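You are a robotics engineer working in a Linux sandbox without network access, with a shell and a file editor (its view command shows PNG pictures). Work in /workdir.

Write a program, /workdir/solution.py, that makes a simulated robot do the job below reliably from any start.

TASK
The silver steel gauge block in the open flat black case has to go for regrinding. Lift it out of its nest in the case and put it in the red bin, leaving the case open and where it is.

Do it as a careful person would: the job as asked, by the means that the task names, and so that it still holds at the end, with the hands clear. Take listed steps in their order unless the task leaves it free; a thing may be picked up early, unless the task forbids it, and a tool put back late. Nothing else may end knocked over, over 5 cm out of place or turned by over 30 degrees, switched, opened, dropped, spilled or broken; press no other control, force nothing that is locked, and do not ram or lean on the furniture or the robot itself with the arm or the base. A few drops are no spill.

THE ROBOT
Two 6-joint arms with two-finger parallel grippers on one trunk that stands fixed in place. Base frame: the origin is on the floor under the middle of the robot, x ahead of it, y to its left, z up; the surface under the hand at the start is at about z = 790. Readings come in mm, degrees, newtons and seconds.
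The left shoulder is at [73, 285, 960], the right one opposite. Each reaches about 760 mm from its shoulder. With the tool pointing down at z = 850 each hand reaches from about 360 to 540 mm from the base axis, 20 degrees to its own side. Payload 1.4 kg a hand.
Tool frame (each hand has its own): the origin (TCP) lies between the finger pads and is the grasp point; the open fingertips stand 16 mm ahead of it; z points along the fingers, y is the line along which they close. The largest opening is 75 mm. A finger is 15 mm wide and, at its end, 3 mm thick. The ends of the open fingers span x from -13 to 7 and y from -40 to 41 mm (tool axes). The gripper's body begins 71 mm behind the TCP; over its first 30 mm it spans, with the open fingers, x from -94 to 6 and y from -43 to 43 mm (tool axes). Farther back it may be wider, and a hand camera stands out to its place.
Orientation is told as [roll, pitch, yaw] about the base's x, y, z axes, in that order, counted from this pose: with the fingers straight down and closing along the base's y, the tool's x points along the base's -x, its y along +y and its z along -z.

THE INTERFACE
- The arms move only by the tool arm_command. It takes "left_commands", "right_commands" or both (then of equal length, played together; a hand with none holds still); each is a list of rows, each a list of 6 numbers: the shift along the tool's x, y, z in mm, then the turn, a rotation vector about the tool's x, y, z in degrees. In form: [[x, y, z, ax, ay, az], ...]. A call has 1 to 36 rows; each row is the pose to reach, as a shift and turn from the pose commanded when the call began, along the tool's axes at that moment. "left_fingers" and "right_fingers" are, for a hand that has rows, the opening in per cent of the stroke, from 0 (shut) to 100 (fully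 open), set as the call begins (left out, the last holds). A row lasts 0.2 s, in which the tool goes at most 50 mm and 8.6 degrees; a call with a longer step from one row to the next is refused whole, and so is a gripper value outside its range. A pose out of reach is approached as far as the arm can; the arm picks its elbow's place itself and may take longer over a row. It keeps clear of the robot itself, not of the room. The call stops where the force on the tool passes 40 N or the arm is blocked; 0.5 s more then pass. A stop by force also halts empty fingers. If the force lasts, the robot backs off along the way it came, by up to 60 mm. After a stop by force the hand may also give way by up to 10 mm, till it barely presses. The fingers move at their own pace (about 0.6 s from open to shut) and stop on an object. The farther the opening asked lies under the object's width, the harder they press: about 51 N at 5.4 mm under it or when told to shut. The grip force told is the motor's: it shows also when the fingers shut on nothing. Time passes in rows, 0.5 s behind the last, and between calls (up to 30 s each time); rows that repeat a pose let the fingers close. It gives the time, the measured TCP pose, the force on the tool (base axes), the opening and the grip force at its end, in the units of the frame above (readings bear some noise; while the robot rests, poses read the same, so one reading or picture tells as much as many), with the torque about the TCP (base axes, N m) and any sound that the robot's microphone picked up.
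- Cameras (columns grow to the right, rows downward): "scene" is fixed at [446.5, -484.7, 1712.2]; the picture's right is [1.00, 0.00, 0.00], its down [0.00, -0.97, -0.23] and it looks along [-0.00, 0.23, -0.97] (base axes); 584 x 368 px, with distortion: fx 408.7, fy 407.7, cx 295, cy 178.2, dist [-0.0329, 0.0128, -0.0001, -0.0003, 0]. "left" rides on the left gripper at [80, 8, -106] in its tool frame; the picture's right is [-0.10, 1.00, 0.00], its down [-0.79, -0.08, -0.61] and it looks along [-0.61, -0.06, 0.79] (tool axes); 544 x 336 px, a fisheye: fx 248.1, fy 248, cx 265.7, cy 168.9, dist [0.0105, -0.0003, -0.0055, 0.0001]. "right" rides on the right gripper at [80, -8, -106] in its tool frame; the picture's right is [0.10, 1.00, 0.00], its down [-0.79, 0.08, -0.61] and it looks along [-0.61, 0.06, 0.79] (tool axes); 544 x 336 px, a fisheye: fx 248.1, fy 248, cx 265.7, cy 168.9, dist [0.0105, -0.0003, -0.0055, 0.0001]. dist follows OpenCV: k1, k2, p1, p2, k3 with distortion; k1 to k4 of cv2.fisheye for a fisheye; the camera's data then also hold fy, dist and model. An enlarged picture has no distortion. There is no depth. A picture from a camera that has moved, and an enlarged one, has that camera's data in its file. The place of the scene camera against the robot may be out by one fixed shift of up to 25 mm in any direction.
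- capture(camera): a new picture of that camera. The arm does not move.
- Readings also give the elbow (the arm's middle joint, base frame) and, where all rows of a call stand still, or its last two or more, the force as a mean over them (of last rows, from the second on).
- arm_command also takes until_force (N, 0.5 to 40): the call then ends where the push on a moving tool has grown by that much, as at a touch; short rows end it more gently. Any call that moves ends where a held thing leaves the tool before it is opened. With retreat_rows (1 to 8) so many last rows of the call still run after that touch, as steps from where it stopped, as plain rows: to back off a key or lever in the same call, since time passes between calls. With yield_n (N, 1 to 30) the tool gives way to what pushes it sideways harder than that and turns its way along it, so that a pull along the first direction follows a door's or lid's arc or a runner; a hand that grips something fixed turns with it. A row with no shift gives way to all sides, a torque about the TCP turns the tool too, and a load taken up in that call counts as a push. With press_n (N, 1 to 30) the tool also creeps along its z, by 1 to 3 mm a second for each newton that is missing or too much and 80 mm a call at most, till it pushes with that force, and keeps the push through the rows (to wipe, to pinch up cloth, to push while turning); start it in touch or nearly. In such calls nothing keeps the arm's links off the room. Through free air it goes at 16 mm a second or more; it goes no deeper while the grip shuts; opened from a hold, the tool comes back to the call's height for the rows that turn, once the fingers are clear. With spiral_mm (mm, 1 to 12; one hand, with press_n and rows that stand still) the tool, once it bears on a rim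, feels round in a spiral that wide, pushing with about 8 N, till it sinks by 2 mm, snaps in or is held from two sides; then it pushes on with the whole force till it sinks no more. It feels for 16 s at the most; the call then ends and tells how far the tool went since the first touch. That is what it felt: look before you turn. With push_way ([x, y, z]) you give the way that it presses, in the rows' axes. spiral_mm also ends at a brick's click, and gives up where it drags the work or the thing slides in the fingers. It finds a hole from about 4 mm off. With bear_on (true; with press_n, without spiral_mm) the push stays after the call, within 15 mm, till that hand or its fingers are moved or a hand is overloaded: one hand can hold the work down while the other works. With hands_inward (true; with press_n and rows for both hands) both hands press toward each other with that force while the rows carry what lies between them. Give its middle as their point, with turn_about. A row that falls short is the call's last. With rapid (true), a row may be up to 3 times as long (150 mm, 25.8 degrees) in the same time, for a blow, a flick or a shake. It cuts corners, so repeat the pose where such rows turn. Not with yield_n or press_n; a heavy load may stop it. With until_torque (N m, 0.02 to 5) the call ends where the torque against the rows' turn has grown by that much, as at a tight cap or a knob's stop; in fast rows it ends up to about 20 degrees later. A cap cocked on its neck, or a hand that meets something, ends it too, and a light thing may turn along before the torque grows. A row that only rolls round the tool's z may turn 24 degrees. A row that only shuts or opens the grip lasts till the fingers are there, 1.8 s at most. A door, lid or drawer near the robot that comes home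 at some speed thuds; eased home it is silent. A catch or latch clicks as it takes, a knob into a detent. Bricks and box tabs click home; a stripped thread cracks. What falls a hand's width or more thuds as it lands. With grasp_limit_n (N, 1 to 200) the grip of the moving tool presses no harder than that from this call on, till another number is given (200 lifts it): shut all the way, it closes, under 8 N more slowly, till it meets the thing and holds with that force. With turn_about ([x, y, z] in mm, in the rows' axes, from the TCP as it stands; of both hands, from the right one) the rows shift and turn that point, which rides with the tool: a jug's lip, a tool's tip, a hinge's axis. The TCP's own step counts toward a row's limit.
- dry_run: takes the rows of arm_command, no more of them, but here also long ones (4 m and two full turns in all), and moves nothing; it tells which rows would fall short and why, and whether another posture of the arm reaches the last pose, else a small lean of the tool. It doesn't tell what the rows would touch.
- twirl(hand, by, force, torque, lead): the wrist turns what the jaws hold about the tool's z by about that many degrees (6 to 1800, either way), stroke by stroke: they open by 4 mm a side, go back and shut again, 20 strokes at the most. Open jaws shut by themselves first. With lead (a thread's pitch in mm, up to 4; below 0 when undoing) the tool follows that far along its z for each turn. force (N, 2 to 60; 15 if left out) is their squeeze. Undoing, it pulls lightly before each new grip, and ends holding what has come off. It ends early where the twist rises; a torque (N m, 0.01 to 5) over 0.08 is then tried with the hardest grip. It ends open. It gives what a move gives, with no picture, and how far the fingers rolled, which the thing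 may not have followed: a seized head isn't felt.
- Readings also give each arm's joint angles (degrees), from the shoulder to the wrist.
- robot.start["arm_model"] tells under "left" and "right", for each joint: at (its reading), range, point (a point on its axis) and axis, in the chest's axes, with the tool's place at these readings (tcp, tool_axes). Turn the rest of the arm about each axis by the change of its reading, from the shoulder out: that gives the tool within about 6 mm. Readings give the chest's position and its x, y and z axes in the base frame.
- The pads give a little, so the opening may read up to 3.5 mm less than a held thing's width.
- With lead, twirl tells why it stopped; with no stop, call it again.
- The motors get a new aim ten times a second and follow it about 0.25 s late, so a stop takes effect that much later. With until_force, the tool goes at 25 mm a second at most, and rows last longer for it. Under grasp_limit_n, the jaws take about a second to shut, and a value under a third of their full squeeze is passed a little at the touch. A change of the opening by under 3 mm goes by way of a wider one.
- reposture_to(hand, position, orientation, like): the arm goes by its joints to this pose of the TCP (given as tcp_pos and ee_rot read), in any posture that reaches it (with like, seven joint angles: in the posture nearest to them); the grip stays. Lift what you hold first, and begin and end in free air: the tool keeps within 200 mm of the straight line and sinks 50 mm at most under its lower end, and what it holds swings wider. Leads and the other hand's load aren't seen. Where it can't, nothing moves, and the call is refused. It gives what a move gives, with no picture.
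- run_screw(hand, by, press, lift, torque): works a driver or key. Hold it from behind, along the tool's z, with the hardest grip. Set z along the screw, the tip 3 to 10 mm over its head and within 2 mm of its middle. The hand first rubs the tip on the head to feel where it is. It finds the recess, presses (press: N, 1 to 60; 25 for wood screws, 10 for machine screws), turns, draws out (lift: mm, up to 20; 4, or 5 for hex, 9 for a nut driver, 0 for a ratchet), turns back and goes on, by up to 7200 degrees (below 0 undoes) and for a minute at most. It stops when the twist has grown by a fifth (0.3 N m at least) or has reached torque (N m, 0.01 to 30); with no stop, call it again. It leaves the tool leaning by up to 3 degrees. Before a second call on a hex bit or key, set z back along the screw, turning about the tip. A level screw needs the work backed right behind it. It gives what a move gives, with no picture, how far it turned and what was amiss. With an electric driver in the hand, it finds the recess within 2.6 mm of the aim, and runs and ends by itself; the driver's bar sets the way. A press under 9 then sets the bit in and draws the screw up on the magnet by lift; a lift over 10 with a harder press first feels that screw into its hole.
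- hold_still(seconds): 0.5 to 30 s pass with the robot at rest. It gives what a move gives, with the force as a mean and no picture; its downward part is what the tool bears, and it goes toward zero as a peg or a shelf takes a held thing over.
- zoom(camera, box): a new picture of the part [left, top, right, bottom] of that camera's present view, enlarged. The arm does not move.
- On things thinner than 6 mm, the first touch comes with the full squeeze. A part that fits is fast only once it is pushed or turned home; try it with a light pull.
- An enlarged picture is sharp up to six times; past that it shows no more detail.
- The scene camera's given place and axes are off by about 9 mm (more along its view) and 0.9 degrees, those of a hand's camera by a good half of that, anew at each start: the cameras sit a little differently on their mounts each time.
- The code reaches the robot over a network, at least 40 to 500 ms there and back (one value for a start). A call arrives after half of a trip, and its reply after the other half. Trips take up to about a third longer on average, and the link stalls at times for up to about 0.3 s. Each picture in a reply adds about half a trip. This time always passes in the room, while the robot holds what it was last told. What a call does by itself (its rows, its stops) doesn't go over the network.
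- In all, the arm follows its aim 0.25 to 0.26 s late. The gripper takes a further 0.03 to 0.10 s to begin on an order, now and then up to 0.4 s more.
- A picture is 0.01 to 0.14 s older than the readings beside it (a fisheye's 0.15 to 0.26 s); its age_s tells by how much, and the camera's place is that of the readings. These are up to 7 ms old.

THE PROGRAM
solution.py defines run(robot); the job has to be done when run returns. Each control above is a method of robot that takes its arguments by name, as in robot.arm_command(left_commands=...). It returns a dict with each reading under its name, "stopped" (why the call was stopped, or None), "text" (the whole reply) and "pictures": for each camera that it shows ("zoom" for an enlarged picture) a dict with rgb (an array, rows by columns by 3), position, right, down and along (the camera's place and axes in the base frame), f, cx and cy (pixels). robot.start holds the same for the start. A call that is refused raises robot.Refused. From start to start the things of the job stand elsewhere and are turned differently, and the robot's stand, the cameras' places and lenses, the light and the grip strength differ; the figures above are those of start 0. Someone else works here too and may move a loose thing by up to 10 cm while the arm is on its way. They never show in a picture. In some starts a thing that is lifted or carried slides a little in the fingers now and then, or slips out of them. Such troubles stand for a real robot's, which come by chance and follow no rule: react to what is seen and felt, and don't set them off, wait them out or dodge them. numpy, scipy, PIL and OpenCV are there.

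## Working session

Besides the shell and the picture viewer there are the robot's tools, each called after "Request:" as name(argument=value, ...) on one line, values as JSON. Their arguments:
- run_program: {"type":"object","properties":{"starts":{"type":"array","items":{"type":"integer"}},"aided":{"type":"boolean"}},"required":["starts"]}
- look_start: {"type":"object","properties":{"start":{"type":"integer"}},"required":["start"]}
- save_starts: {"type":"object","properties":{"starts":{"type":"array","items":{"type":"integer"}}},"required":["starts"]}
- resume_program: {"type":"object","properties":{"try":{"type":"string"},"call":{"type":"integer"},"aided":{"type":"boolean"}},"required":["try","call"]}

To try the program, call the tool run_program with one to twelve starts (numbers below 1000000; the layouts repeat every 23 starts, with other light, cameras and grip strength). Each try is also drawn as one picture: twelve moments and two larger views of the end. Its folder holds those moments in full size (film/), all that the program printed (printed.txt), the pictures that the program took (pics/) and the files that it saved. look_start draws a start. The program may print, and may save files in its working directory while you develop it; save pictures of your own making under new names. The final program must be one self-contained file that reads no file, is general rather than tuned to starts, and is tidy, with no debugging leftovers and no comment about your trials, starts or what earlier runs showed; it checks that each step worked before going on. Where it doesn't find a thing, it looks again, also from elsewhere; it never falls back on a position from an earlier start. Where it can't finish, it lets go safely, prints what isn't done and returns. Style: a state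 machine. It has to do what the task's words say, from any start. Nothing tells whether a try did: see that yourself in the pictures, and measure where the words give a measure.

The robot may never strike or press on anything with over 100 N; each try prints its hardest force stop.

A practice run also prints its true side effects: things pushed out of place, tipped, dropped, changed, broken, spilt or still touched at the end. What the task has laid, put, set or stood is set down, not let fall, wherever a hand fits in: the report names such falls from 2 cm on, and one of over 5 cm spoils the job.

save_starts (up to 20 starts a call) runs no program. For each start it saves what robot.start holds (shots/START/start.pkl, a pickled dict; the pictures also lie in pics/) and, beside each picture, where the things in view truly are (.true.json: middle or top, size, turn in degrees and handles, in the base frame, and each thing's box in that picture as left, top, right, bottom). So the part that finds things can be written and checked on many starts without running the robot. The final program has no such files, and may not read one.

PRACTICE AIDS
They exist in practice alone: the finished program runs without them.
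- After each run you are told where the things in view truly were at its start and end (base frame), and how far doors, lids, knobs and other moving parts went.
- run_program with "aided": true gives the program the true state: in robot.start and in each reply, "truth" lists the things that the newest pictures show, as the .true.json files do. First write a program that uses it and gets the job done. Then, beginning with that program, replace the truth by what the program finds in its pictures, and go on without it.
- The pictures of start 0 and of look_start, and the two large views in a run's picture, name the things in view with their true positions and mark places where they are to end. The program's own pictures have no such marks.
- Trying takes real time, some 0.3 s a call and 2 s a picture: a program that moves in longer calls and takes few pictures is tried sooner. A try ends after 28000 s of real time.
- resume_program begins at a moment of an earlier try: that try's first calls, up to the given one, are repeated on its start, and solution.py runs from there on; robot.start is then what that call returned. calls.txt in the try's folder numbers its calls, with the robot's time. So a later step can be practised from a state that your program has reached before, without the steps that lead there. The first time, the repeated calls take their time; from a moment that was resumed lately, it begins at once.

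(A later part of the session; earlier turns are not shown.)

```bash
cd /workdir && ls && wc -l dev/p*.py && cat dev/build.sh && cat dev/p4_job.py
```

```text
dev
pics
runs
shots
solution.py
start0
  188 dev/p1_geom.py
  302 dev/p2_vision.py
  253 dev/p3_plan.py
  500 dev/p4_job.py
   55 dev/plan0.py
   39 dev/probe_lib.py
 1337 total
#!/bin/bash
# build.sh log -> dev build with prints and logging; build.sh -> final build (lines marked DEV removed)
cd /workdir; cat dev/p1_geom.py dev/p2_vision.py dev/p3_plan.py dev/p4_job.py > dev/core.py
if [ "$1" = log ]; then cat dev/core.py dev/wrap.py $2 > solution.py; else grep -v '# DEV$' dev/core.py > solution.py; fi
python3 -c "import ast;ast.parse(open('solution.py').read())" && wc -l solution.py


# ---------------------------------------------------------------- the robot

STROKE = 75.0
ROW_MM, ROW_DEGREES, MAX_ROWS = 26.0, 4.8, 36
RISING_LAG = (6.0, 15.0, 1.8)                # how far a rising hand trails its command: out, up, tilt
MOST_OVERTRAVEL = 18.0                       # the soft arm presses with about a newton per mm of it
PAD_GIVE = 1.2                               # the opening reads this much under a held width
LEFT_REST = np.array([290.0, 270.0, 1000.0])
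REST = pose_at([290, -330, 1000, 5, 0, 0])
ASIDE = [pose_at([230, -440, 1010, 0, 0, 0]), pose_at([250, -170, 1010, 0, 0, 0])]
OVER_TABLE = [pose_at([x, y, 1020, 20, 0, 0]) for x, y in ((470, -330), (450, -120), (420, -510), (390, 20))]


def read_pose(reading, hand):
    turn = Rotation.from_euler("xyz", reading[f"{hand}_ee_rot"], degrees=True)
    return Pose(reading[f"{hand}_tcp_pos"], turn.as_matrix() @ DOWN)


def rows_for(start, poses):
    steps = (start.inverse() @ pose for pose in poses)
    return [np.r_[step.p, rotation_vector(step.R)].round(3).tolist() for step in steps]


def ahead_of_lag(pose):
    """What to command for a rising hand to get to a pose, as far as the reach allows."""
    out, up, tilt = RISING_LAG
    lag = np.r_[out * unit((pose.p - ARM_BASE)[:2]), up, tilt, 0, 0]
    aims = (pose_at(stance_of(pose) + share * lag) for share in (1, 0.7, 0.4))
    return next((aim for aim in aims if strain(aim.p, aim.R) < 10), pose)


def arm_solids(reading):
    """Convex pieces that cover both hands and forearms."""
    solids, joint = [], box(45, 45, -45, 45)
    for hand in ("left", "right"):
        tool = read_pose(reading, hand)
        wrist, _, ahead = wrist_of(tool.p, tool.R)
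        solids += [tool(HAND + HAND_PER_GAP * STROKE)]
        solids += [np.vstack([wrist + joint, end + joint]) for end in (reading[f"{hand}_elbow"], wrist + 50 * ahead)]
    return solids


class Arm:
    """The right arm, its gripper and its camera."""

    def __init__(self, robot):
        self.robot, self.reading = robot, robot.start
        self.commanded, self.holding = self.pose, False
        self.told_mount = self.pose.inverse() @ View(robot.start["pictures"]["right"]).pose
        self.mount = Fit(self.told_mount, 0.0, 0)

    @property
    def pose(self):
        return read_pose(self.reading, "right")

    @property
    def gap(self):
        return self.reading["right_finger_gap"]

    def play(self, poses, **options):
        """Send one call; False if it was stopped or fell well short."""
        self.reading = self.robot.arm_command(right_commands=rows_for(self.commanded, poses), **options)
        short_of_it = "out of reach" in self.reading["text"] and self.pose.differs(poses[-1], 22, 6)
        whole = not self.reading["stopped"] and not short_of_it
        self.commanded = poses[-1] if whole else self.pose
        self.holding = self.holding and self.gap > min(FLAT) / 2
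        return whole

    def move(self, *waypoints, pace=1.0):
        """Go smoothly through the waypoints; False if the arm did not get there."""
        stances = np.array([stance_of(pose) for pose in (self.commanded, *waypoints)])
        legs = np.diff(stances, axis=0)
        turns = abs(np.diff(bearing(stances))) + np.linalg.norm(legs[:, 3:], axis=1)
        rows = np.maximum(np.linalg.norm(legs[:, :3], axis=1) / ROW_MM, turns / ROW_DEGREES) / pace
        marks = np.r_[0, np.cumsum(rows + 1e-6)]
        t = np.r_[np.linspace(0, 1, int(marks[-1]) + 3)[1:], 1]
        poses = [pose_at([np.interp(at, marks, column) for column in stances.T])
                 for at in marks[-1] * t * t * (3 - 2 * t)]
        return all(self.play(poses[i:i + MAX_ROWS]) for i in range(0, len(poses), MAX_ROWS))

    def rise(self, *waypoints, pace=1.0):
        """Take up the joints' friction, then go up through the waypoints."""
        return self.move(*[ahead_of_lag(pose) for pose in (self.pose, *waypoints)], pace=pace)

    def travel(self, goal):
        """Get clear of everything on the table if need be, then go to a pose in free air."""
        here = stance_of(self.pose)
        if here[2] < TABLE_Z + CLEAR - 20:
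            lifts = [pose_at(np.r_[here[:2] - back * (here[:2] - ARM_BASE[:2]), TABLE_Z + CLEAR, here[3] + tilt, here[4:]])
                     for back, tilt in ((0, 0), (0.02, 5), (0.05, 10), (0.1, 15))]
            if not self.rise(min(lifts, key=lambda pose: strain(pose.p, pose.R))):
                return False
        return self.move(ahead_of_lag(goal))

    def line_up(self, goal):
        """Shift sideways till the reading is at a goal along the line on which the fingers close."""
        for _ in range(5):
            miss = goal.local(self.pose.p)[1]
            if abs(miss) < 0.8 or not self.play([self.commanded.nudged(np.r_[-miss * goal.R[:2, 1], 0, 0, 0, 0])] * 2):
                break

    def lower(self, goal):
        """Sink gently to a goal or onto what is in the way, then ease off; returns the height left over it."""
        lead = self.commanded.p - self.pose.p
        for _ in range(4):
            miss = self.pose.step_to(goal)
            aim = self.commanded.nudged(miss)
            if miss[2] > -1.2 or np.linalg.norm(aim.p - goal.p - lead) > MOST_OVERTRAVEL:
                break
            if not self.move(aim, pace=0.35) or self.pose.step_to(goal)[2] < 0.7 * miss[2]:
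                break
        self.move(self.pose)
        return self.pose.p[2] - goal.p[2]

    def set_gap(self, gap):
        self.holding = False
        self.play([self.commanded] * 4, right_fingers=float(np.clip(100 * gap / STROKE, 0, 100)))

    def calibrate(self):
        """Measure the camera's mount on the fingertips, keeping the clearest fit."""
        view = View(self.robot.capture(camera="right")["pictures"]["right"])
        fingers = fit_fingers(view, view.pose @ self.told_mount.inverse(), self.gap)
        print("      fingers", fingers and (round(fingers.share, 2), fingers.count, self.told_mount.step_to(fingers.pose.inverse() @ view.pose).round(1)))  # DEV
        if fingers and fingers.share > self.mount.share:
            self.mount = fingers._replace(pose=fingers.pose.inverse() @ view.pose)

    def view(self, picture):
        """A hand picture with the camera's measured mount, the hand itself blanked out."""
        view = View(picture)
        tool = view.pose @ self.told_mount.inverse()
        view.pose = tool @ self.mount.pose
        view.hide([tool(solid) for solid in hand_solids(self.gap, self.holding)], 6 if self.mount.share else 18)
        return view

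    def look(self):
        return self.view(self.robot.capture(camera="right")["pictures"]["right"])

    def look_closely(self, view, point, radius):
        """An enlargement of the part of the present view round a point; None if it is out of sight."""
        middle = view.project(point)
        if not view.shows(middle[None], 0)[0]:
            return None
        half = max(40.0, radius * view.focal[0] / np.linalg.norm(point - view.pose.p))
        part = np.clip(np.r_[middle - half, middle + half], 0, [view.width, view.height] * 2)
        return self.view(self.robot.zoom(camera="right", box=[int(edge) for edge in part])["pictures"]["zoom"])

    def look_at(self, points, nearest, bin_pose=None):
        """Go to where the hand camera has the points in clear view, and look."""
        lens = View(self.robot.start["pictures"]["right"])
        lens.pose = self.mount.pose
        lens.hide(hand_solids(self.gap, self.holding), 6)
        self.travel(plan_vantage(lens, points, nearest, bin_pose))
        return self.look()


# ---------------------------------------------------------------- the job

class Job:
    """The state machine. Each state is a method that returns the name of the next one."""

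    MOST_VISITS = {"survey": 14, "view_block": 40, "search": 4}
    VIEWPOINTS = [(None, "scene")] + [(pose, "scene") for pose in ASIDE] + [(pose, "hand") for pose in OVER_TABLE]

    def __init__(self, robot):
        self.robot, self.arm = robot, Arm(robot)
        self.visits = Counter()
        self.table = WORK_MIDDLE                   # these four as the hand camera last saw them
        self.bin = self.case = self.block = None
        self.bin_in_scene = None                   # the bin as the scene camera last saw it
        self.bin_from_above = None                 # and as the hand camera saw it from over it
        self.front_known = False                   # whether the bin's low front has been told from its back
        self.nested = False                        # whether the block lies level on the floor of the case
        self.sizes = (FLAT,)                       # the ways in which the block may be lying
        self.patches, self.places = [], []         # where to look next for the case, and for the block
        self.grasp = self.release = self.held = None
        self.problems = []

    def run(self):
        state = "clear_left_arm"
        while state:
            self.visits[state] += 1
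            if self.visits[state] > self.MOST_VISITS.get(state, 10):
                state = self.fail(f"no progress at the step '{state}'")
            print(f"{self.arm.reading['time']:6.1f} s  {state}")
            try:
                state = getattr(self, state)()
            except self.robot.Refused as refusal:
                self.problems.append(f"the robot refused a call at the step '{state}': {refusal}")
                state = {"put_back": "rest", "rest": "report"}.get(state, "put_back")

    def fail(self, problem):
        self.problems.append(problem)
        return "put_back"

    # ------------------------------------------------------------ seeing

    def scene(self):
        view = View(self.robot.capture(camera="scene")["pictures"]["scene"])
        view.hide(arm_solids(self.arm.reading), 6)
        return view

    def bin_has_moved(self):
        """Compare the bin with the last scene picture, and shift its known pose if it was moved."""
        before = self.bin_in_scene
        now = find_bin(self.scene(), before)
        self.bin_in_scene = now or before
        print("      scene bin", now and before and before.step_to(now).round(1))  # DEV
        if not now or not before or np.linalg.norm((now.p - before.p)[:2]) < 15:
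            return False
        self.bin = self.bin.nudged(np.r_[(now.p - before.p)[:2], 0, 0, 0, 0])
        return True

    def measure_block(self, view, rough, nested, least):
        """Fit the block in an enlarged picture; True if at least that share of its outline is seen."""
        close = self.arm.look_closely(view, rough.pose.p, 32)
        fit = close and fit_block(close, rough, nested)
        print("      block", rough.size, nested, fit and (fit.pose.p.round(1), round(fit.share, 2), fit.count, rough.pose.step_to(fit.pose).round(1)))  # DEV
        if not fit or fit.share < least or fit.count < 25 or fit.pose.differs(rough.pose, 30, 35):
            return False
        self.block, self.nested = Block(fit.pose, rough.size), nested
        return True

    def sight_block(self, place):
        """Look at a place from above, and measure the block if it is seen round there."""
        inside = self.bin if in_bin(self.bin, place.p) else None
        view = self.arm.look_at(place(rectangle(25, 25, 0) if inside else rectangle(40, 60, 0)), 230, inside)
        case = follow_case(view, self.case)
        if not case and np.linalg.norm(place.p - self.case.p) < 100:
            case = find_case(view, self.case)
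        bin_pose = follow_bin(view, seen_beside(self.bin, case) if case else self.bin, self.front_known)
        self.table = (bin_pose if inside else case) or bin_pose or case or self.table
        self.bin, self.case = bin_pose or seen_beside(self.bin, self.table), case or seen_beside(self.case, self.table)
        print("      sight", place.p.round(), "bin", bin_pose and bin_pose.p.round(1), "case", case and case.p.round(1))  # DEV
        floor = self.table.under(place.p).slid(0, 0, z=FLOOR)
        spots = spot_blocks(self.arm.look_closely(view, floor.p, 120) or view, floor, 120, self.sizes)
        for rough in sorted(spots[:4], key=lambda spot: not in_tray(self.case, spot.pose.p)):
            if case and in_tray(case, rough.pose.p) and self.measure_block(view, rough, True, 0.85):
                return True
            if self.measure_block(view, rough, False, 0.85):
                return True
        return False

    def follow_block(self):
        """Look again and update case and block, if in sight; False if they are no longer where they were."""
        view, rough = self.arm.look(), self.block
        if not view.shows(view.project(rough.pose.p[None]), 25)[0]:
            return True
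        if in_tray(self.case, rough.pose.p):
            case = follow_case(view, self.case)
            print("      case", case and self.case.step_to(case).round(1))  # DEV
            if not case:
                return False
            rough, self.case, self.table = rough.seen_from(self.case).carried_by(case), case, case
        return self.measure_block(view, rough, self.nested, 0.6)

    # ------------------------------------------------------------ moving

    def back_out(self, frame, plan, stage):
        """Leave along a planned way in, from a stage of it."""
        return self.arm.rise(*[frame @ pose for pose in plan.poses[min(stage + 1, STAGES - 1):]])

    def can_release(self):
        """Plan the way into the bin for the block as it is or will be held."""
        self.release = plan_release(self.bin_from_above, self.front_known, self.held, self.grasp.width)
        print("      release", round(self.release.cost), round(self.release.clearance, 1), stance_of(self.bin_from_above @ self.release.poses[0]).round())  # DEV
        return self.release.clearance > 4

    def look_again(self, stage):
        """Give up the grasp at a stage of it, and look for the block anew."""
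        self.back_out(self.block.pose, self.grasp, stage)
        self.places = [self.table.under(self.block.pose.p), self.case]
        return "view_block"

    def leave_bin(self, stage):
        """Give up the way into the bin at a stage of it."""
        if stage < STAGES - 1:
            self.back_out(self.bin, self.release, stage)
        return "view_bin" if self.arm.holding else self.slipped()

    def slipped(self):
        """The block has left the fingers: it may lie any way up, most likely under the hand."""
        print("the block has slipped out of the fingers")
        self.block, self.sizes = self.held.carried_by(self.arm.pose), (FLAT, ON_SIDE, ON_END)
        self.places = [self.table.under(self.block.pose.p), self.case, self.bin.slid(0, 50), self.bin.slid(0, -50)]
        return "view_block"

    # ------------------------------------------------------------ states

    def clear_left_arm(self):
        """Take the idle arm out of the way and out of the scene camera's view."""
        left = read_pose(self.arm.reading, "left")
        if left.p[1] < LEFT_REST[1] - 50:
            count = int(np.linalg.norm(LEFT_REST - left.p) / ROW_MM) + 1
            poses = [Pose(p, left.R) for p in np.linspace(left.p, LEFT_REST, count + 1)[1:]]
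            self.arm.reading = self.robot.arm_command(left_commands=rows_for(left, poses))
            if self.arm.reading["stopped"]:
                return self.fail("the left arm could not be moved aside")
        return "survey"

    def survey(self):
        """Get rough places of bin and case, from one more viewpoint each time."""
        pose, camera = self.VIEWPOINTS[(self.visits["survey"] - 1) % len(self.VIEWPOINTS)]
        if pose:
            self.arm.travel(pose)
        view = self.scene() if camera == "scene" else self.arm.look()
        if not self.bin:
            found = find_bin(view)
            self.bin = found and levelled(found)
            self.bin_in_scene = found if camera == "scene" else None
        self.patches = self.patches or black_patches(view)[:3]
        print("      survey", self.bin and self.bin.p.round(), [p.p.round() for p in self.patches])  # DEV
        if not self.bin or not (self.case or self.patches):
            return "survey"
        return "view_bin" if self.arm.mount.share else "calibrate"

    def calibrate(self):
        """Measure where the hand camera sits, from the fingertips seen against the table."""
        self.arm.set_gap(STROKE)
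        for pose in OVER_TABLE:
            self.arm.travel(pose)
            self.arm.calibrate()
            if self.arm.mount.share > 0.95:
                break
        return "view_bin" if self.arm.mount.share else self.fail("the hand camera does not show the fingertips")

    def view_bin(self):
        """Measure the bin with the hand camera."""
        loaded = self.arm.holding
        view = self.arm.look_at(self.bin(BIN_SHAPE.corners), 280)
        if loaded and not self.arm.holding:
            return self.slipped()
        aimed_at, self.bin = self.bin, find_bin(view, self.bin)
        if not self.bin:
            return "survey"
        self.table = self.bin_from_above = self.bin
        self.front_known = shows_front(view, self.bin)
        print("      bin", self.bin.p.round(1), WORK_MIDDLE.step_to(self.bin)[3:].round(1), self.front_known)  # DEV
        if np.linalg.norm(levelled(self.bin).p - levelled(aimed_at).p) > 70:
            return "view_bin"
        if loaded:
            return "enter_bin" if self.can_release() else self.fail("the hand cannot reach the floor of the bin")
        return "view_block" if self.case else "view_case"

    def view_case(self):
        """Find the open case with the hand camera, at the next black patch."""
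        if not self.patches:
            return "survey"
        patch = self.patches.pop(0)
        self.case = find_case(self.arm.look_at(patch(rectangle(110, 100, 0)), 260), patch)
        print("      case", self.case and (self.case.p.round(1), WORK_MIDDLE.step_to(self.case)[3:].round(1)))  # DEV
        if not self.case:
            return "view_case"
        self.table, self.places = self.case, [self.case]
        return "view_block"

    def view_block(self):
        """Look for the block at the next likely place."""
        if not self.places:
            return "search"
        if not self.sight_block(self.places.pop(0)):
            return "view_block"
        return "check_case" if in_bin(self.bin, self.block.pose.p) else "plan"

    def search(self):
        """List more places: what the scene camera shows, and a ring round where the block should be."""
        self.arm.travel(ASIDE[self.visits["search"] % len(ASIDE)])
        spots = spot_blocks(self.scene(), WORK_MIDDLE, 420, self.sizes)
        last = self.table.under((self.block.pose if self.block else self.case).p)
        ring = [last.slid(0, 0, yaw).slid(70 + 50 * self.visits["search"], 0) for yaw in range(0, 360, 60)]
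        places = [self.table.under(spot.pose.p) for spot in spots[:3]] + [self.case] + ring
        self.places = [place for place in places if in_work_area(place.p)]
        return "view_block"

    def plan(self):
        """Choose how to take the block and how to put it down, before touching anything."""
        self.grasp = plan_grasp(self.block, self.table, self.case, self.bin)
        self.held = Block(self.grasp.poses[0].inverse(), self.block.size)
        print("      grasp", round(self.grasp.cost), round(self.grasp.clearance, 1), round(self.grasp.gap), stance_of(self.block.pose @ self.grasp.poses[0]).round())  # DEV
        if self.grasp.clearance < 0:
            return self.fail("the hand cannot get at the block where it lies")
        return "approach" if self.can_release() else self.fail("the hand cannot reach the floor of the bin")

    def approach(self):
        """Come down to just over the block in stages, looking again at each."""
        self.arm.set_gap(self.grasp.gap)
        for stage in (7, 5, 3, 1):
            goal = self.block.pose @ self.grasp.poses[stage]
            arrived = self.arm.travel(goal) if stage == 7 else self.arm.move(goal)
            if stage in (5, 3) and self.bin_has_moved():
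                self.look_again(stage)
                return "view_bin"
            if not arrived or not self.follow_block():
                return self.look_again(stage)
        return "grip"

    def grip(self):
        """Line the fingers up with the block, lower them to its floor and shut them."""
        for _ in range(4):
            near = self.block.pose @ self.grasp.poses[1]
            print("      near", near.local(self.arm.pose.p).round(1))  # DEV
            if abs(near.local(self.arm.pose.p)[1]) < 1.5:
                break
            self.arm.line_up(near)
            if not self.follow_block():
                return self.look_again(1)
        goal = self.block.pose @ self.grasp.poses[0]
        if self.arm.lower(goal.nudged(np.r_[0, 0, 0.5, 0, 0, 0])) > 4:
            return self.look_again(0)
        print("      at", self.arm.pose.step_to(goal).round(1), self.arm.reading["right_force"])  # DEV
        self.arm.look()  # DEV
        self.arm.set_gap(0)
        print("      gap", self.arm.gap, self.grasp.width)  # DEV
        if abs(self.arm.gap + PAD_GIVE - self.grasp.width) > 3:
            self.arm.set_gap(self.grasp.gap)
            return self.look_again(0)
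        self.arm.holding = True
        return "lift"

    def lift(self):
        """Lift the block straight out of its place, then up to where it clears everything."""
        risen = self.arm.rise(self.block.pose @ self.grasp.poses[1], pace=0.5)
        print("      risen", (self.block.pose @ self.grasp.poses[1]).step_to(self.arm.pose).round(1))  # DEV
        risen = risen and self.back_out(self.block.pose, self.grasp, 1)
        if not self.arm.holding:
            return self.slipped()
        return "enter_bin" if risen else self.fail("the block could not be lifted")

    def enter_bin(self):
        """Carry the block over the bin and down into it in stages, checking the bin's place at each."""
        self.bin = self.bin_from_above
        for stage in (7, 5, 3):
            goal = self.bin @ self.release.poses[stage]
            arrived = self.arm.travel(goal) if stage == 7 else self.arm.move(goal)
            seen = arrived and self.arm.holding and follow_bin(self.arm.look(), self.bin, self.front_known)
            print("      bin", seen and self.bin.step_to(seen).round(1), "off", goal.step_to(self.arm.pose).round(1))  # DEV
            if seen and (stage == 7 or not seen.differs(self.bin, 15, 4)):
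                self.bin = self.table = seen
            elif stage > 3 or not arrived or not self.arm.holding:
                return self.leave_bin(stage)
        return "set_down"

    def set_down(self):
        """Lower the block onto the floor of the bin, let go and leave."""
        goal = self.bin @ self.release.poses[0]
        above = self.arm.lower(goal.nudged(np.r_[0, 0, -3, 0, 0, 0]))
        print("      at", self.arm.pose.step_to(goal).round(1), self.arm.reading["right_force"])  # DEV
        self.arm.look()  # DEV
        if self.arm.holding and above > 12:
            return self.leave_bin(0)
        self.block = self.held.carried_by(self.arm.pose)
        self.arm.set_gap(self.release.gap)
        self.back_out(self.bin, self.release, 0)
        return "verify"

    def verify(self):
        """See the block lie in the bin."""
        self.arm.set_gap(STROKE)
        self.sizes = (FLAT, ON_SIDE, ON_END)
        for place in (self.bin.under(self.block.pose.p), self.bin.slid(0, 50), self.bin.slid(0, -50)):
            if self.sight_block(place) and in_bin(self.bin, self.block.pose.p):
                return "check_case"
        self.problems.append("the block was let go on the floor of the bin, but is not seen there")
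        return "check_case"

    def check_case(self):
        """See that the case is still open and in its place."""
        view = self.arm.look_at(self.case(CASE_SHAPE.corners), 250)
        case = follow_case(view, self.case) or find_case(view, self.case)
        print("      case", case and self.case.step_to(case).round(1))  # DEV
        if not case or levelled(case).differs(levelled(self.case), 50, 30):
            self.problems.append("the case is not seen open in its place")
        return "rest"

    def put_back(self):
        """The job cannot be finished: a block in the hand is set down where it was taken."""
        if self.arm.holding:
            if self.arm.travel(self.block.pose @ self.grasp.poses[-1]):
                self.arm.move(*[self.block.pose @ pose for pose in self.grasp.poses[-2:0:-1]])
                self.arm.lower(self.block.pose @ self.grasp.poses[0])
                self.arm.set_gap(self.grasp.gap)
                self.back_out(self.block.pose, self.grasp, 0)
        return "rest"

    def rest(self):
        """Take the hand clear of the table."""
        self.arm.travel(REST)
        self.scene()  # DEV
        return "report"

    def report(self):
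        for problem in self.problems:
            print(f"not done: {problem}")
        if not self.problems:
            print("done: the gauge block lies in the red bin, and the case is open in its place")


def run(robot):
    Job(robot).run()
```

```bash
cd /workdir && cat dev/p1_geom.py && cat dev/p3_plan.py
```

```text
"""Take the steel gauge block out of its open case and set it down in the red bin.

The scene camera gives rough places. The right hand's camera then fits outline models of the
fingers, the case, the block and the bin, so that every close move is made relative to what
the hand itself sees. Lengths are in mm, angles in degrees.
"""
from collections import Counter, namedtuple

import cv2
import numpy as np
from scipy.ndimage import map_coordinates, maximum_filter
from scipy.spatial.transform import Rotation

TABLE_Z = 790.0
FLOOR = 4.0                                  # floor of the case and of the bin over the table
FLAT, ON_SIDE, ON_END = (30.0, 20.0, 9.0), (30.0, 9.0, 20.0), (20.0, 9.0, 30.0)   # block: long, wide, high
TRAY = np.array([44.5, 70.0, 12.6])          # half depth, half length, height; hinge at +x
TRAY_WALL = 4.0
LID_PIVOT = np.array([45.0, 0.0, 14.3])
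LID_LENGTH, LID_SLOPE = 90.5, 70.0
BIN_FOOT = np.array([71.0, 114.0])           # half sizes; the low front is at -y
BIN_RIM = np.array([74.5, 116.5])
BIN_INSIDE = np.array([68.0, 110.0])
BIN_HEIGHT, BIN_FRONT, BIN_POST, BIN_LEDGE = 125.0, 70.0, 11.0, 6.0
WORK_AREA = np.array([[330.0, -680.0], [860.0, 130.0]])
PIVOT = 200.0                                # the arm's errors turn a seen thing about a point this far over it
CLEAR = BIN_HEIGHT + 50                      # TCP height over the table that clears everything on it


# ---------------------------------------------------------------- geometry

def rotation(vector):
    return Rotation.from_rotvec(vector, degrees=True).as_matrix()


def rotation_vector(matrix):
    return Rotation.from_matrix(matrix).as_rotvec(degrees=True)


class Pose:
    """A rigid frame. Calling it maps points from that frame into its parent."""

    def __init__(self, p=(0, 0, 0), R=None):
        self.p = np.array(p, float)
        self.R = np.eye(3) if R is None else np.array(R, float)

    def __call__(self, points):
        return np.asarray(points, float) @ self.R.T + self.p

    def __matmul__(self, other):
        return Pose(self(other.p), self.R @ other.R)

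    def local(self, points):
        return (np.asarray(points, float) - self.p) @ self.R

    def inverse(self):
        return Pose(-self.R.T @ self.p, self.R.T)

    def nudged(self, step):
        """Shifted by step[:3] and turned about its own origin by step[3:], in parent axes."""
        return Pose(self.p + step[:3], rotation(step[3:]) @ self.R)

    def step_to(self, other):
        return np.r_[other.p - self.p, rotation_vector(other.R @ self.R.T)]

    def slid(self, x, y, yaw=0.0, z=0.0):
        """Shifted along its own axes and turned about its own z."""
        return self @ Pose([x, y, z], rotation([0, 0, yaw]))

    def under(self, point):
        """Slid along its own xy plane to under a point."""
        return self.slid(*self.local(point)[:2])

    def differs(self, other, mm, degrees):
        step = self.step_to(other)
        return np.linalg.norm(step[:3]) > mm or np.linalg.norm(step[3:]) > degrees


class Block(namedtuple("Block", "pose size")):
    """The gauge block: the frame of its upper face, and its size along that frame's axes."""

    @property
    def corners(self):
        return self.pose(box(self.size[0] / 2, self.size[1] / 2, -self.size[2], 0))

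    def seen_from(self, frame):
        return Block(frame.inverse() @ self.pose, self.size)

    def carried_by(self, frame):
        return Block(frame @ self.pose, self.size)


WORK_MIDDLE = Pose([*WORK_AREA.mean(0), TABLE_Z])


def levelled(pose):
    """A frame seen on the table, rid of the arm's error as far as its tilt tells of it."""
    return WORK_MIDDLE.under(pose([0, 0, PIVOT])).slid(0, 0, np.degrees(np.arctan2(pose.R[1, 0], pose.R[0, 0])))


def seen_beside(pose, other):
    """Where a frame on the table would have been seen in the same picture as another."""
    return other @ levelled(other).inverse() @ levelled(pose)


def in_work_area(points):
    xy = np.asarray(points)[..., :2]
    return ((xy > WORK_AREA[0]) & (xy < WORK_AREA[1])).all(-1)


def in_tray(case, point):
    return bool((abs(case.local(point)[:2]) < TRAY[:2] - TRAY_WALL).all())


def in_bin(bin_pose, point):
    return bool((abs(bin_pose.local(point)[:2]) < BIN_INSIDE).all())


def rectangle(x, y, z):
    return np.array([[-x, -y, z], [x, -y, z], [x, y, z], [-x, y, z]], float)


def box(x, y, bottom, top):
    return np.vstack([rectangle(x, y, bottom), rectangle(x, y, top)])


def prism(a, b):
    """The faces of the solid between two matching polygons."""
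    return [a, b] + [np.array([a[i - 1], a[i], b[i], b[i - 1]]) for i in range(len(a))]


class Shape:
    """An outline model: flat faces, with sample points along their edges."""

    def __init__(self, faces, spacing):
        loops, edges = [], {}
        for face in faces:
            sides = list(zip(face, np.roll(face, -1, 0)))
            loops.append(np.vstack([np.linspace(a, b, 2 + int(np.linalg.norm(b - a) / 25), endpoint=False)
                                    for a, b in sides]))
            edges.update({frozenset((tuple(a), tuple(b))): (a, b) for a, b in sides})
        points, directions = [], []
        for a, b in edges.values():
            length = np.linalg.norm(b - a)
            shares = np.linspace(0.1, 0.9, max(2, int(length / spacing)))
            points.append(a + np.outer(shares, b - a))
            directions.append(np.tile((b - a) / length, (len(shares), 1)))
        self.points, self.directions = np.vstack(points), np.vstack(directions)
        self.corners = np.unique(np.vstack(faces), axis=0)
        self.loops, self.cuts = np.vstack(loops), np.cumsum([len(loop) for loop in loops])[:-1]

    def mask(self, view, pose, shrink=1):
        """The silhouette in a view, optionally in a picture shrunk by a whole factor."""
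        mask = np.zeros((view.height // shrink, view.width // shrink), np.uint8)
        uv = np.clip((view.project(pose(self.loops)) + 0.5) / shrink - 0.5, -2e4, 2e4)
        for loop in np.split(np.round(uv * 8).astype(np.int32), self.cuts):
            cv2.fillPoly(mask, [loop], 1, shift=3)
        return mask


def bin_faces():
    foot, rim = rectangle(*BIN_FOOT, 0), rectangle(*BIN_RIM, BIN_HEIGHT)
    lip = foot[:2] + (rim[:2] - foot[:2]) * BIN_FRONT / BIN_HEIGHT
    faces = [foot, np.vstack([foot[:2], lip[::-1]]), np.vstack([foot[2:], rim[:1:-1]])]
    for i, j, inward in ((0, 3, BIN_POST), (1, 2, -BIN_POST)):
        wall = np.array([foot[i], foot[j], rim[j], rim[i]])
        faces += prism(wall, wall + [inward, 0, 0])
    return faces


LID = Pose(LID_PIVOT, rotation([0, -LID_SLOPE, 0])).slid(LID_LENGTH / 2, 0)   # z faces the tray
CASE_SHAPE = Shape(prism(rectangle(*TRAY[:2], 0), rectangle(*TRAY))
                   + [LID(rectangle(LID_LENGTH / 2, TRAY[1] + 0.6, 0))], 5)
BIN_SHAPE = Shape(bin_faces(), 6)
TOP_SHAPES = {size: Shape([rectangle(size[0] / 2, size[1] / 2, 0)], 1.2) for size in (FLAT, ON_SIDE, ON_END)}

# A finger from tip to root: z, the x of its straight and of its slanted edge, its thickness.
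FINGER = np.array([[16, 7, -3.5, 2.6], [-15, 7.5, -30, 9], [-36, 8, -62, 22], [-43, 8, -94, 28],
                   [-53, 8, -94, 28]], float)
BODY = np.array([rectangle(51, 43, z) + [-43, 0, 0] for z in (-50, -78)])


def finger_sections(gap, side):
    """The cross sections of one finger in tool axes, from tip to root."""
    inner = side * gap / 2
    return np.array([[[near, inner, z], [far, inner, z], [far, inner + side * thick, z],
                      [near, inner + side * thick, z]] for z, near, far, thick in FINGER])



# ---------------------------------------------------------------- reach and planning

ARM_BASE = np.array([60.0, -300.0, 960.0])   # on the right arm's first axis, at shoulder height
SHOULDER_OUT, UPPER_ARM, FOREARM, FOREARM_BEND, WRIST_LINK = 20.0, 264.0, 252.2, 13.8, 74.0
WRIST = np.array([-44.0, 0.0, -166.3])       # where the last two axes meet, in tool axes
WRIST_MOTOR_OUT, WRIST_MOTOR_RADIUS = 70.0, 36.0
DOWN = np.diag([-1.0, 1.0, -1.0])            # the tool pointing down, closing along y
PAD = np.array([2.0, 0.0, 11.0])             # the middle of the pads' hold on a low thing
NEAR = 24.0                                  # height of the last look over the grasp
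RELEASE_OPENING = 11.0
STAGES = 8

Plan = namedtuple("Plan", "poses width gap cost clearance")   # poses: goal to entry, in the thing's frame


def short(value, wanted):
    return np.maximum(wanted - value, 0)


def unit(vectors):
    return vectors / np.linalg.norm(vectors, axis=-1, keepdims=True)


def bearing(points):
    return np.degrees(np.arctan2(points[..., 1] - ARM_BASE[1], points[..., 0] - ARM_BASE[0]))


def attitude(heading, tilt, lean, roll):
    """Tool axes for fingers tilted along a heading, leant across it and rolled about themselves."""
    heading, tilt, lean, roll = np.broadcast_arrays(heading, tilt, lean, roll)
    aim = Rotation.from_euler("ZYX", np.stack([heading, -tilt, lean], -1).reshape(-1, 3), degrees=True)
    spin = Rotation.from_euler("z", -roll.reshape(-1, 1), degrees=True)
    return (aim * spin).as_matrix().reshape(tilt.shape + (3, 3)) @ DOWN


def pose_at(stance):
    """The pose for a stance: x, y, z, then tilt, lean and roll as seen from the arm's base."""
    stance = np.asarray(stance, float)
    return Pose(stance[:3], attitude(bearing(stance), *stance[3:]))


def stance_of(pose):
    turn = Rotation.from_matrix(rotation([0, 0, -bearing(pose.p)]) @ pose.R @ DOWN)
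    return np.r_[pose.p, turn.as_euler("YXZ", degrees=True) * [-1, 1, -1]]


def wrist_of(p, R):
    """The wrist's place, the normal of the arm's plane, and the way the wrist's motor stands out."""
    wrist = p + R @ WRIST
    across = unit(np.cross([0, 0, 1], wrist - ARM_BASE))
    return wrist, across, unit(np.cross(R[..., 2], across))


def strain(p, R):
    """How far poses lie beyond the right arm's easy reach, roughly in mm; 0 within it."""
    wrist, across, ahead = wrist_of(p, R)
    pitch = np.arctan2(ahead[..., 2], np.cross(ahead, across)[..., 2])
    lean = np.degrees(np.arcsin(np.clip((R[..., 2] * across).sum(-1), -1, 1)))
    roll = np.degrees(np.arccos(np.clip(-(R[..., 0] * ahead).sum(-1), -1, 1)))
    out = np.linalg.norm((wrist - ARM_BASE)[..., :2], axis=-1) - WRIST_LINK * np.sin(pitch) - SHOULDER_OUT
    up = wrist[..., 2] - ARM_BASE[2] + WRIST_LINK * np.cos(pitch)
    span = np.hypot(out, up)
    forearm = np.arctan2(out, up) + np.arccos(np.clip((FOREARM ** 2 + span ** 2 - UPPER_ARM ** 2)
                                                      / (2 * FOREARM * span), -1, 1))
    bend = 180 - np.degrees(pitch + forearm) - FOREARM_BEND
    return (short(502, span) + short(span, 250)
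            + 3 * (short(82, abs(bend)) + short(108, roll) + short(65, abs(lean))))


def hand_spheres():
    """The shut hand as spheres in tool axes: centres, radii, and how each shifts per mm of opening."""
    def chain(corners, radius, side, spacing):
        points = np.vstack([np.linspace(a, b, 1 + int(np.linalg.norm(np.subtract(b, a)) / spacing), endpoint=False)
                            for a, b in zip(corners, corners[1:])])
        return np.column_stack([points, np.full(len(points), radius), np.full(len(points), side)])

    parts = [chain(np.vstack([plate, plate[0]]), 0, 0, 17) for plate in BODY]
    for side in (-1, 1):
        sections = finger_sections(0, side)
        parts.append(chain(np.vstack([sections[::-1, 3], sections[:, 2], sections[-1, 3]]), 0, side, 11))
    parts.append(chain([(-44, 0, -85), (-44, 0, -150)], 30, 0, 18))                    # motor
    parts.append(chain([(-10, -3, -117), (80, -8, -115)], 6, 0, 13))                   # camera rod
    parts.append([(86, -8, -114, 16, 0), (-80, 0, -92, 17, 0), (*WRIST, 38, 0), (-44, 0, -200, 40, 0)])
    spheres = np.vstack(parts).astype(np.float32)
    return spheres[:, :3], spheres[:, 3], spheres[:, 4:] * np.float32([0, 0.5, 0])


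HAND, HAND_RADII, HAND_PER_GAP = hand_spheres()
FINGERTIPS = HAND[:, 2] > 15


def room(distance, frame, p, R, points, radii):
    """The clearance at each pose between a solid, given in a frame, and spheres on the tool or its wrist."""
    turn = np.swapaxes(frame.R.T @ R, -1, -2).astype(np.float32)
    centres = points.astype(np.float32) @ turn + frame.local(p)[..., None, :].astype(np.float32)
    wrist, _, ahead = wrist_of(p, R)
    motor = distance(frame.local(wrist + WRIST_MOTOR_OUT * ahead)) - WRIST_MOTOR_RADIUS
    return np.minimum((distance(centres) - radii).min(-1), motor)


def corner_distance(*beyond):
    """Signed distance to the solid in which all the given coordinates are negative."""
    outside = np.sqrt(sum(np.maximum(b, 0) ** 2 for b in beyond))
    return outside + np.minimum(np.maximum.reduce(beyond), 0)


def above_floor(points):
    return points[..., 2]


def outside_bin(points):
    x, y, z = np.moveaxis(points, -1, 0)
    return corner_distance(abs(x) - BIN_RIM[0], abs(y) - BIN_RIM[1], z - BIN_HEIGHT)


def inside_bin(points):
    x, y, z = np.moveaxis(points, -1, 0)
    top, side, front = z - BIN_HEIGHT, BIN_INSIDE[0] - abs(x), BIN_INSIDE[1] + y
    return np.minimum.reduce([corner_distance(np.minimum(side, BIN_INSIDE[1] - BIN_LEDGE - y), top),
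                              corner_distance(front, z - BIN_FRONT),
                              corner_distance(front - BIN_LEDGE, side - BIN_LEDGE, top)])


def inside_bin_either_way(points):
    return np.minimum(inside_bin(points), inside_bin(points * np.float32([-1, -1, 1])))


def outside_lid(points):
    x, y, z = np.moveaxis(points, -1, 0)
    return corner_distance(abs(x) - LID_LENGTH / 2 - 3, abs(y) - TRAY[1], abs(z + 5) - 6)


def outside_tray_wall(points):
    x, y, z = np.moveaxis(points, -1, 0)
    across = corner_distance(abs(x) - TRAY[0], abs(y) - TRAY[1])
    return corner_distance(abs(across + TRAY_WALL / 2) - TRAY_WALL / 2, z - TRAY[2])


def minimise(cost, seeds, spread, rounds=22):
    """Cross-entropy search from each seed; cost takes one parameter set a row."""
    rng, results = np.random.default_rng(0), []
    for mean in np.array(seeds, float):
        covariance = np.diag(np.square(spread, dtype=float))
        for _ in range(rounds):
            trials = rng.multivariate_normal(mean, covariance, 160)
            elite = trials[np.argsort(cost(trials))[:24]]
            covariance = 0.6 * covariance + 0.4 * (elite - mean).T @ (elite - mean) / len(elite)
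            mean = elite.mean(0)
        results.append(mean)
    results = np.array(results)
    return results[np.argmin(cost(results))]


def plan_vantage(lens, points, nearest, bin_pose=None):
    """A pose in free air from which the hand camera has the points in clear view, from above.

    lens is a hand view set in tool axes; nearest is the distance wanted from the points;
    bin_pose is given for points on the bin's floor, which must be seen over its rim.
    """
    free = np.pad(grow(lens.hidden, 10)[35:-35, 35:-35] < 0.5, 35)
    depth = cv2.distanceTransform((~free).astype(np.uint8), cv2.DIST_L2, 3)
    middle = points.mean(0)

    def cost(X):
        p, R = X[:, :3], attitude(bearing(X), *X[:, 3:].T)
        uv = lens.project((points - p[:, None]) @ R)
        unseen = sample(depth, uv) + np.linalg.norm(uv - np.clip(uv, 0, [lens.width, lens.height]), axis=-1)
        camera = p + R @ lens.pose.p
        distance = np.linalg.norm(camera - middle, axis=1)
        if bin_pose:
            eye, targets = bin_pose.local(camera)[:, None], bin_pose.local(points)
            at_rim = targets + (eye - targets) * BIN_HEIGHT / np.maximum(eye[..., 2:], BIN_HEIGHT)
            unseen += short(BIN_INSIDE - 12, abs(at_rim[..., :2])).sum(-1)
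        return (5 * strain(p, R) + 5 * short(p[:, 2], TABLE_Z + CLEAR + 10) + 2 * unseen.mean(1)
                + 0.1 * abs(distance - nearest) + 0.3 * np.degrees(np.arccos((camera - middle)[:, 2] / distance))
                + 0.15 * abs(X[:, 4:]).sum(1) + short(40, abs(X[:, 3])))

    seeds = [[middle[0] - 90, middle[1], TABLE_Z + CLEAR + 25, 15, 0, roll] for roll in ((-70, 0, 70) if bin_pose else (0,))]
    return pose_at(minimise(cost, seeds, [50, 40, 25, 10, 8, 15], 30))


def plan_grasp(block, table, case, bin_pose):
    """The best way down to the block: it is pinched deep across a side, the hand tilted clear of lid and bin."""
    floor = table.slid(0, 0, z=table.local(block.corners)[:, 2].min())
    shares = np.r_[0, np.linspace(0, 1, STAGES - 1)]
    rise = np.r_[0, np.linspace(NEAR, CLEAR - 20, STAGES - 1)]
    deepest = min(block.size[2], 18)

    def plan_for(frame, width):
        def path(X):
            tilt, lean, along, slack, shallower, back, aside, more_tilt = X.T[..., None]
            R = attitude(0, tilt + shares * more_tilt, lean, 0)
            points = HAND + HAND_PER_GAP * (width + 2 * slack[..., None])
            tips = (points[:, FINGERTIPS] * R[:, :1, 2]).sum(-1).min(1, keepdims=True)
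            p = np.stack([along - R[:, :1, 0] @ PAD + shares * back, shares * aside - R[:, :1, 1] @ PAD,
                          0 * shares + np.maximum(shallower, 0) - deepest - tips], -1)
            return frame(p) + np.outer(rise, table.R[:, 2]), frame.R @ R, points[:, None]

        def rate(X):
            p, R, points = path(X)
            body = HAND[:, 2] < -20
            tall = np.minimum(room(outside_bin, bin_pose, p, R, points, HAND_RADII),
                              room(above_floor, floor, p, R, points[..., body, :], HAND_RADII[body])).min(1)
            low, sunk = X[:, 3], -room(above_floor, floor, p[:, :1], R[:, :1], points, HAND_RADII)[:, 0]
            if case:
                tall = np.minimum(tall, room(outside_lid, case @ LID, p, R, points, HAND_RADII).min(1))
                low = np.minimum(low, room(outside_tray_wall, case, p, R, points, HAND_RADII).min(1))
            cost = (5 * strain(p, R).max(1) + short(tall, 22) + 6 * short(tall, 8) + 2 * short(low, 9) + 6 * short(low, 2)
                    + 8 * short(1, sunk) + 20 * short(deepest - X[:, 4], 6) + short(9, X[:, 3]) + 0.3 * abs(width - FLAT[1])
                    + abs(X) @ [0.2, 2, 0.8, 0, 40 / deepest, 0.02, 0.02, 0.1])
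            return cost, np.minimum(tall, low) - strain(p, R).max(1) / 4

        best = minimise(lambda X: rate(X)[0], [[25, 0, 0, 6, 0, -40, 0, 0]], [14, 3, 3, 2, 2, 35, 35, 6], 26)[None]
        (p,), (R,), _ = path(best)
        poses = [block.pose.inverse() @ Pose(*pose) for pose in zip(p, R)]
        return Plan(poses, width, width + 2 * best[0, 3], *np.ravel(rate(best)))

    sides = [(block.pose.slid(0, 0, yaw), block.size[0 if yaw % 180 else 1]) for yaw in (0, 90, 180, 270)]
    outward = unit((block.pose.p - ARM_BASE) * [1, 1, 0])
    return min((plan_for(frame, width) for frame, width in sides if frame.R[:, 0] @ outward > -0.4),
               key=lambda plan: plan.cost)


def plan_release(bin_pose, front_known, held, width):
    """The best way into the bin, down to where the held block (in tool axes) meets the floor, as flat as may be."""
    points = np.vstack([HAND + HAND_PER_GAP * (width + RELEASE_OPENING), held.corners])
    radii = np.r_[HAND_RADII, np.zeros(8)].astype(np.float32)
    lowest = np.vstack([(HAND + HAND_PER_GAP * width)[FINGERTIPS], held.corners])
    outward = bin_pose.R.T @ (bin_pose.p - ARM_BASE)
    heading, shares = np.degrees(np.arctan2(outward[1], outward[0])), np.linspace(0, 1, STAGES)

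    def path(X):
        x, y, above, tilt, lean, roll, dx, dy, more_tilt, more_lean = X.T[..., None]
        R = attitude(heading, tilt + shares * more_tilt, lean + shares * more_lean, roll)
        z = FLOOR + np.maximum(above, 0) - (R[:, 0, 2] @ lowest.T).min(1, keepdims=True)
        return np.stack([x + shares * dx, y + shares * dy, z + shares * (CLEAR - z)], -1), R

    def rate(X):
        p, R = path(X)
        drop = p[:, 0, 2] + R[:, 0, 2] @ held.corners.mean(0) - FLOOR - FLAT[2] / 2
        p, R = bin_pose(p), bin_pose.R @ R
        free = room(inside_bin if front_known else inside_bin_either_way, bin_pose, p, R, points, radii)
        cost = (5 * strain(p, R).max(1) + 6 * short(free.min(1), 8) + 1.5 * short(free.min(1), 16)
                + 0.4 * short(free.min(1), 22) + 0.3 * short(free, 25).mean(1) + 0.7 * drop + 2 * short(13, drop)
                + abs(X) @ [0, 0.01, 0.6, 0, 0.08, 0.02, 0.02, 0.02, 0.05, 0.05])
        return cost, free.min(1) - strain(p, R).max(1) / 4

    seeds = [[0, 0, 0, 20, 0, roll, 0, 0, 5, 0] for roll in (-90, -45, 0, 45, 90)]
    best = minimise(lambda X: rate(X)[0], seeds, [25, 40, 6, 12, 10, 20, 25, 25, 8, 6], 26)[None]
    (p,), (R,) = path(best)
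    return Plan([Pose(*pose) for pose in zip(p, R)], width, width + RELEASE_OPENING, *np.ravel(rate(best)))
```

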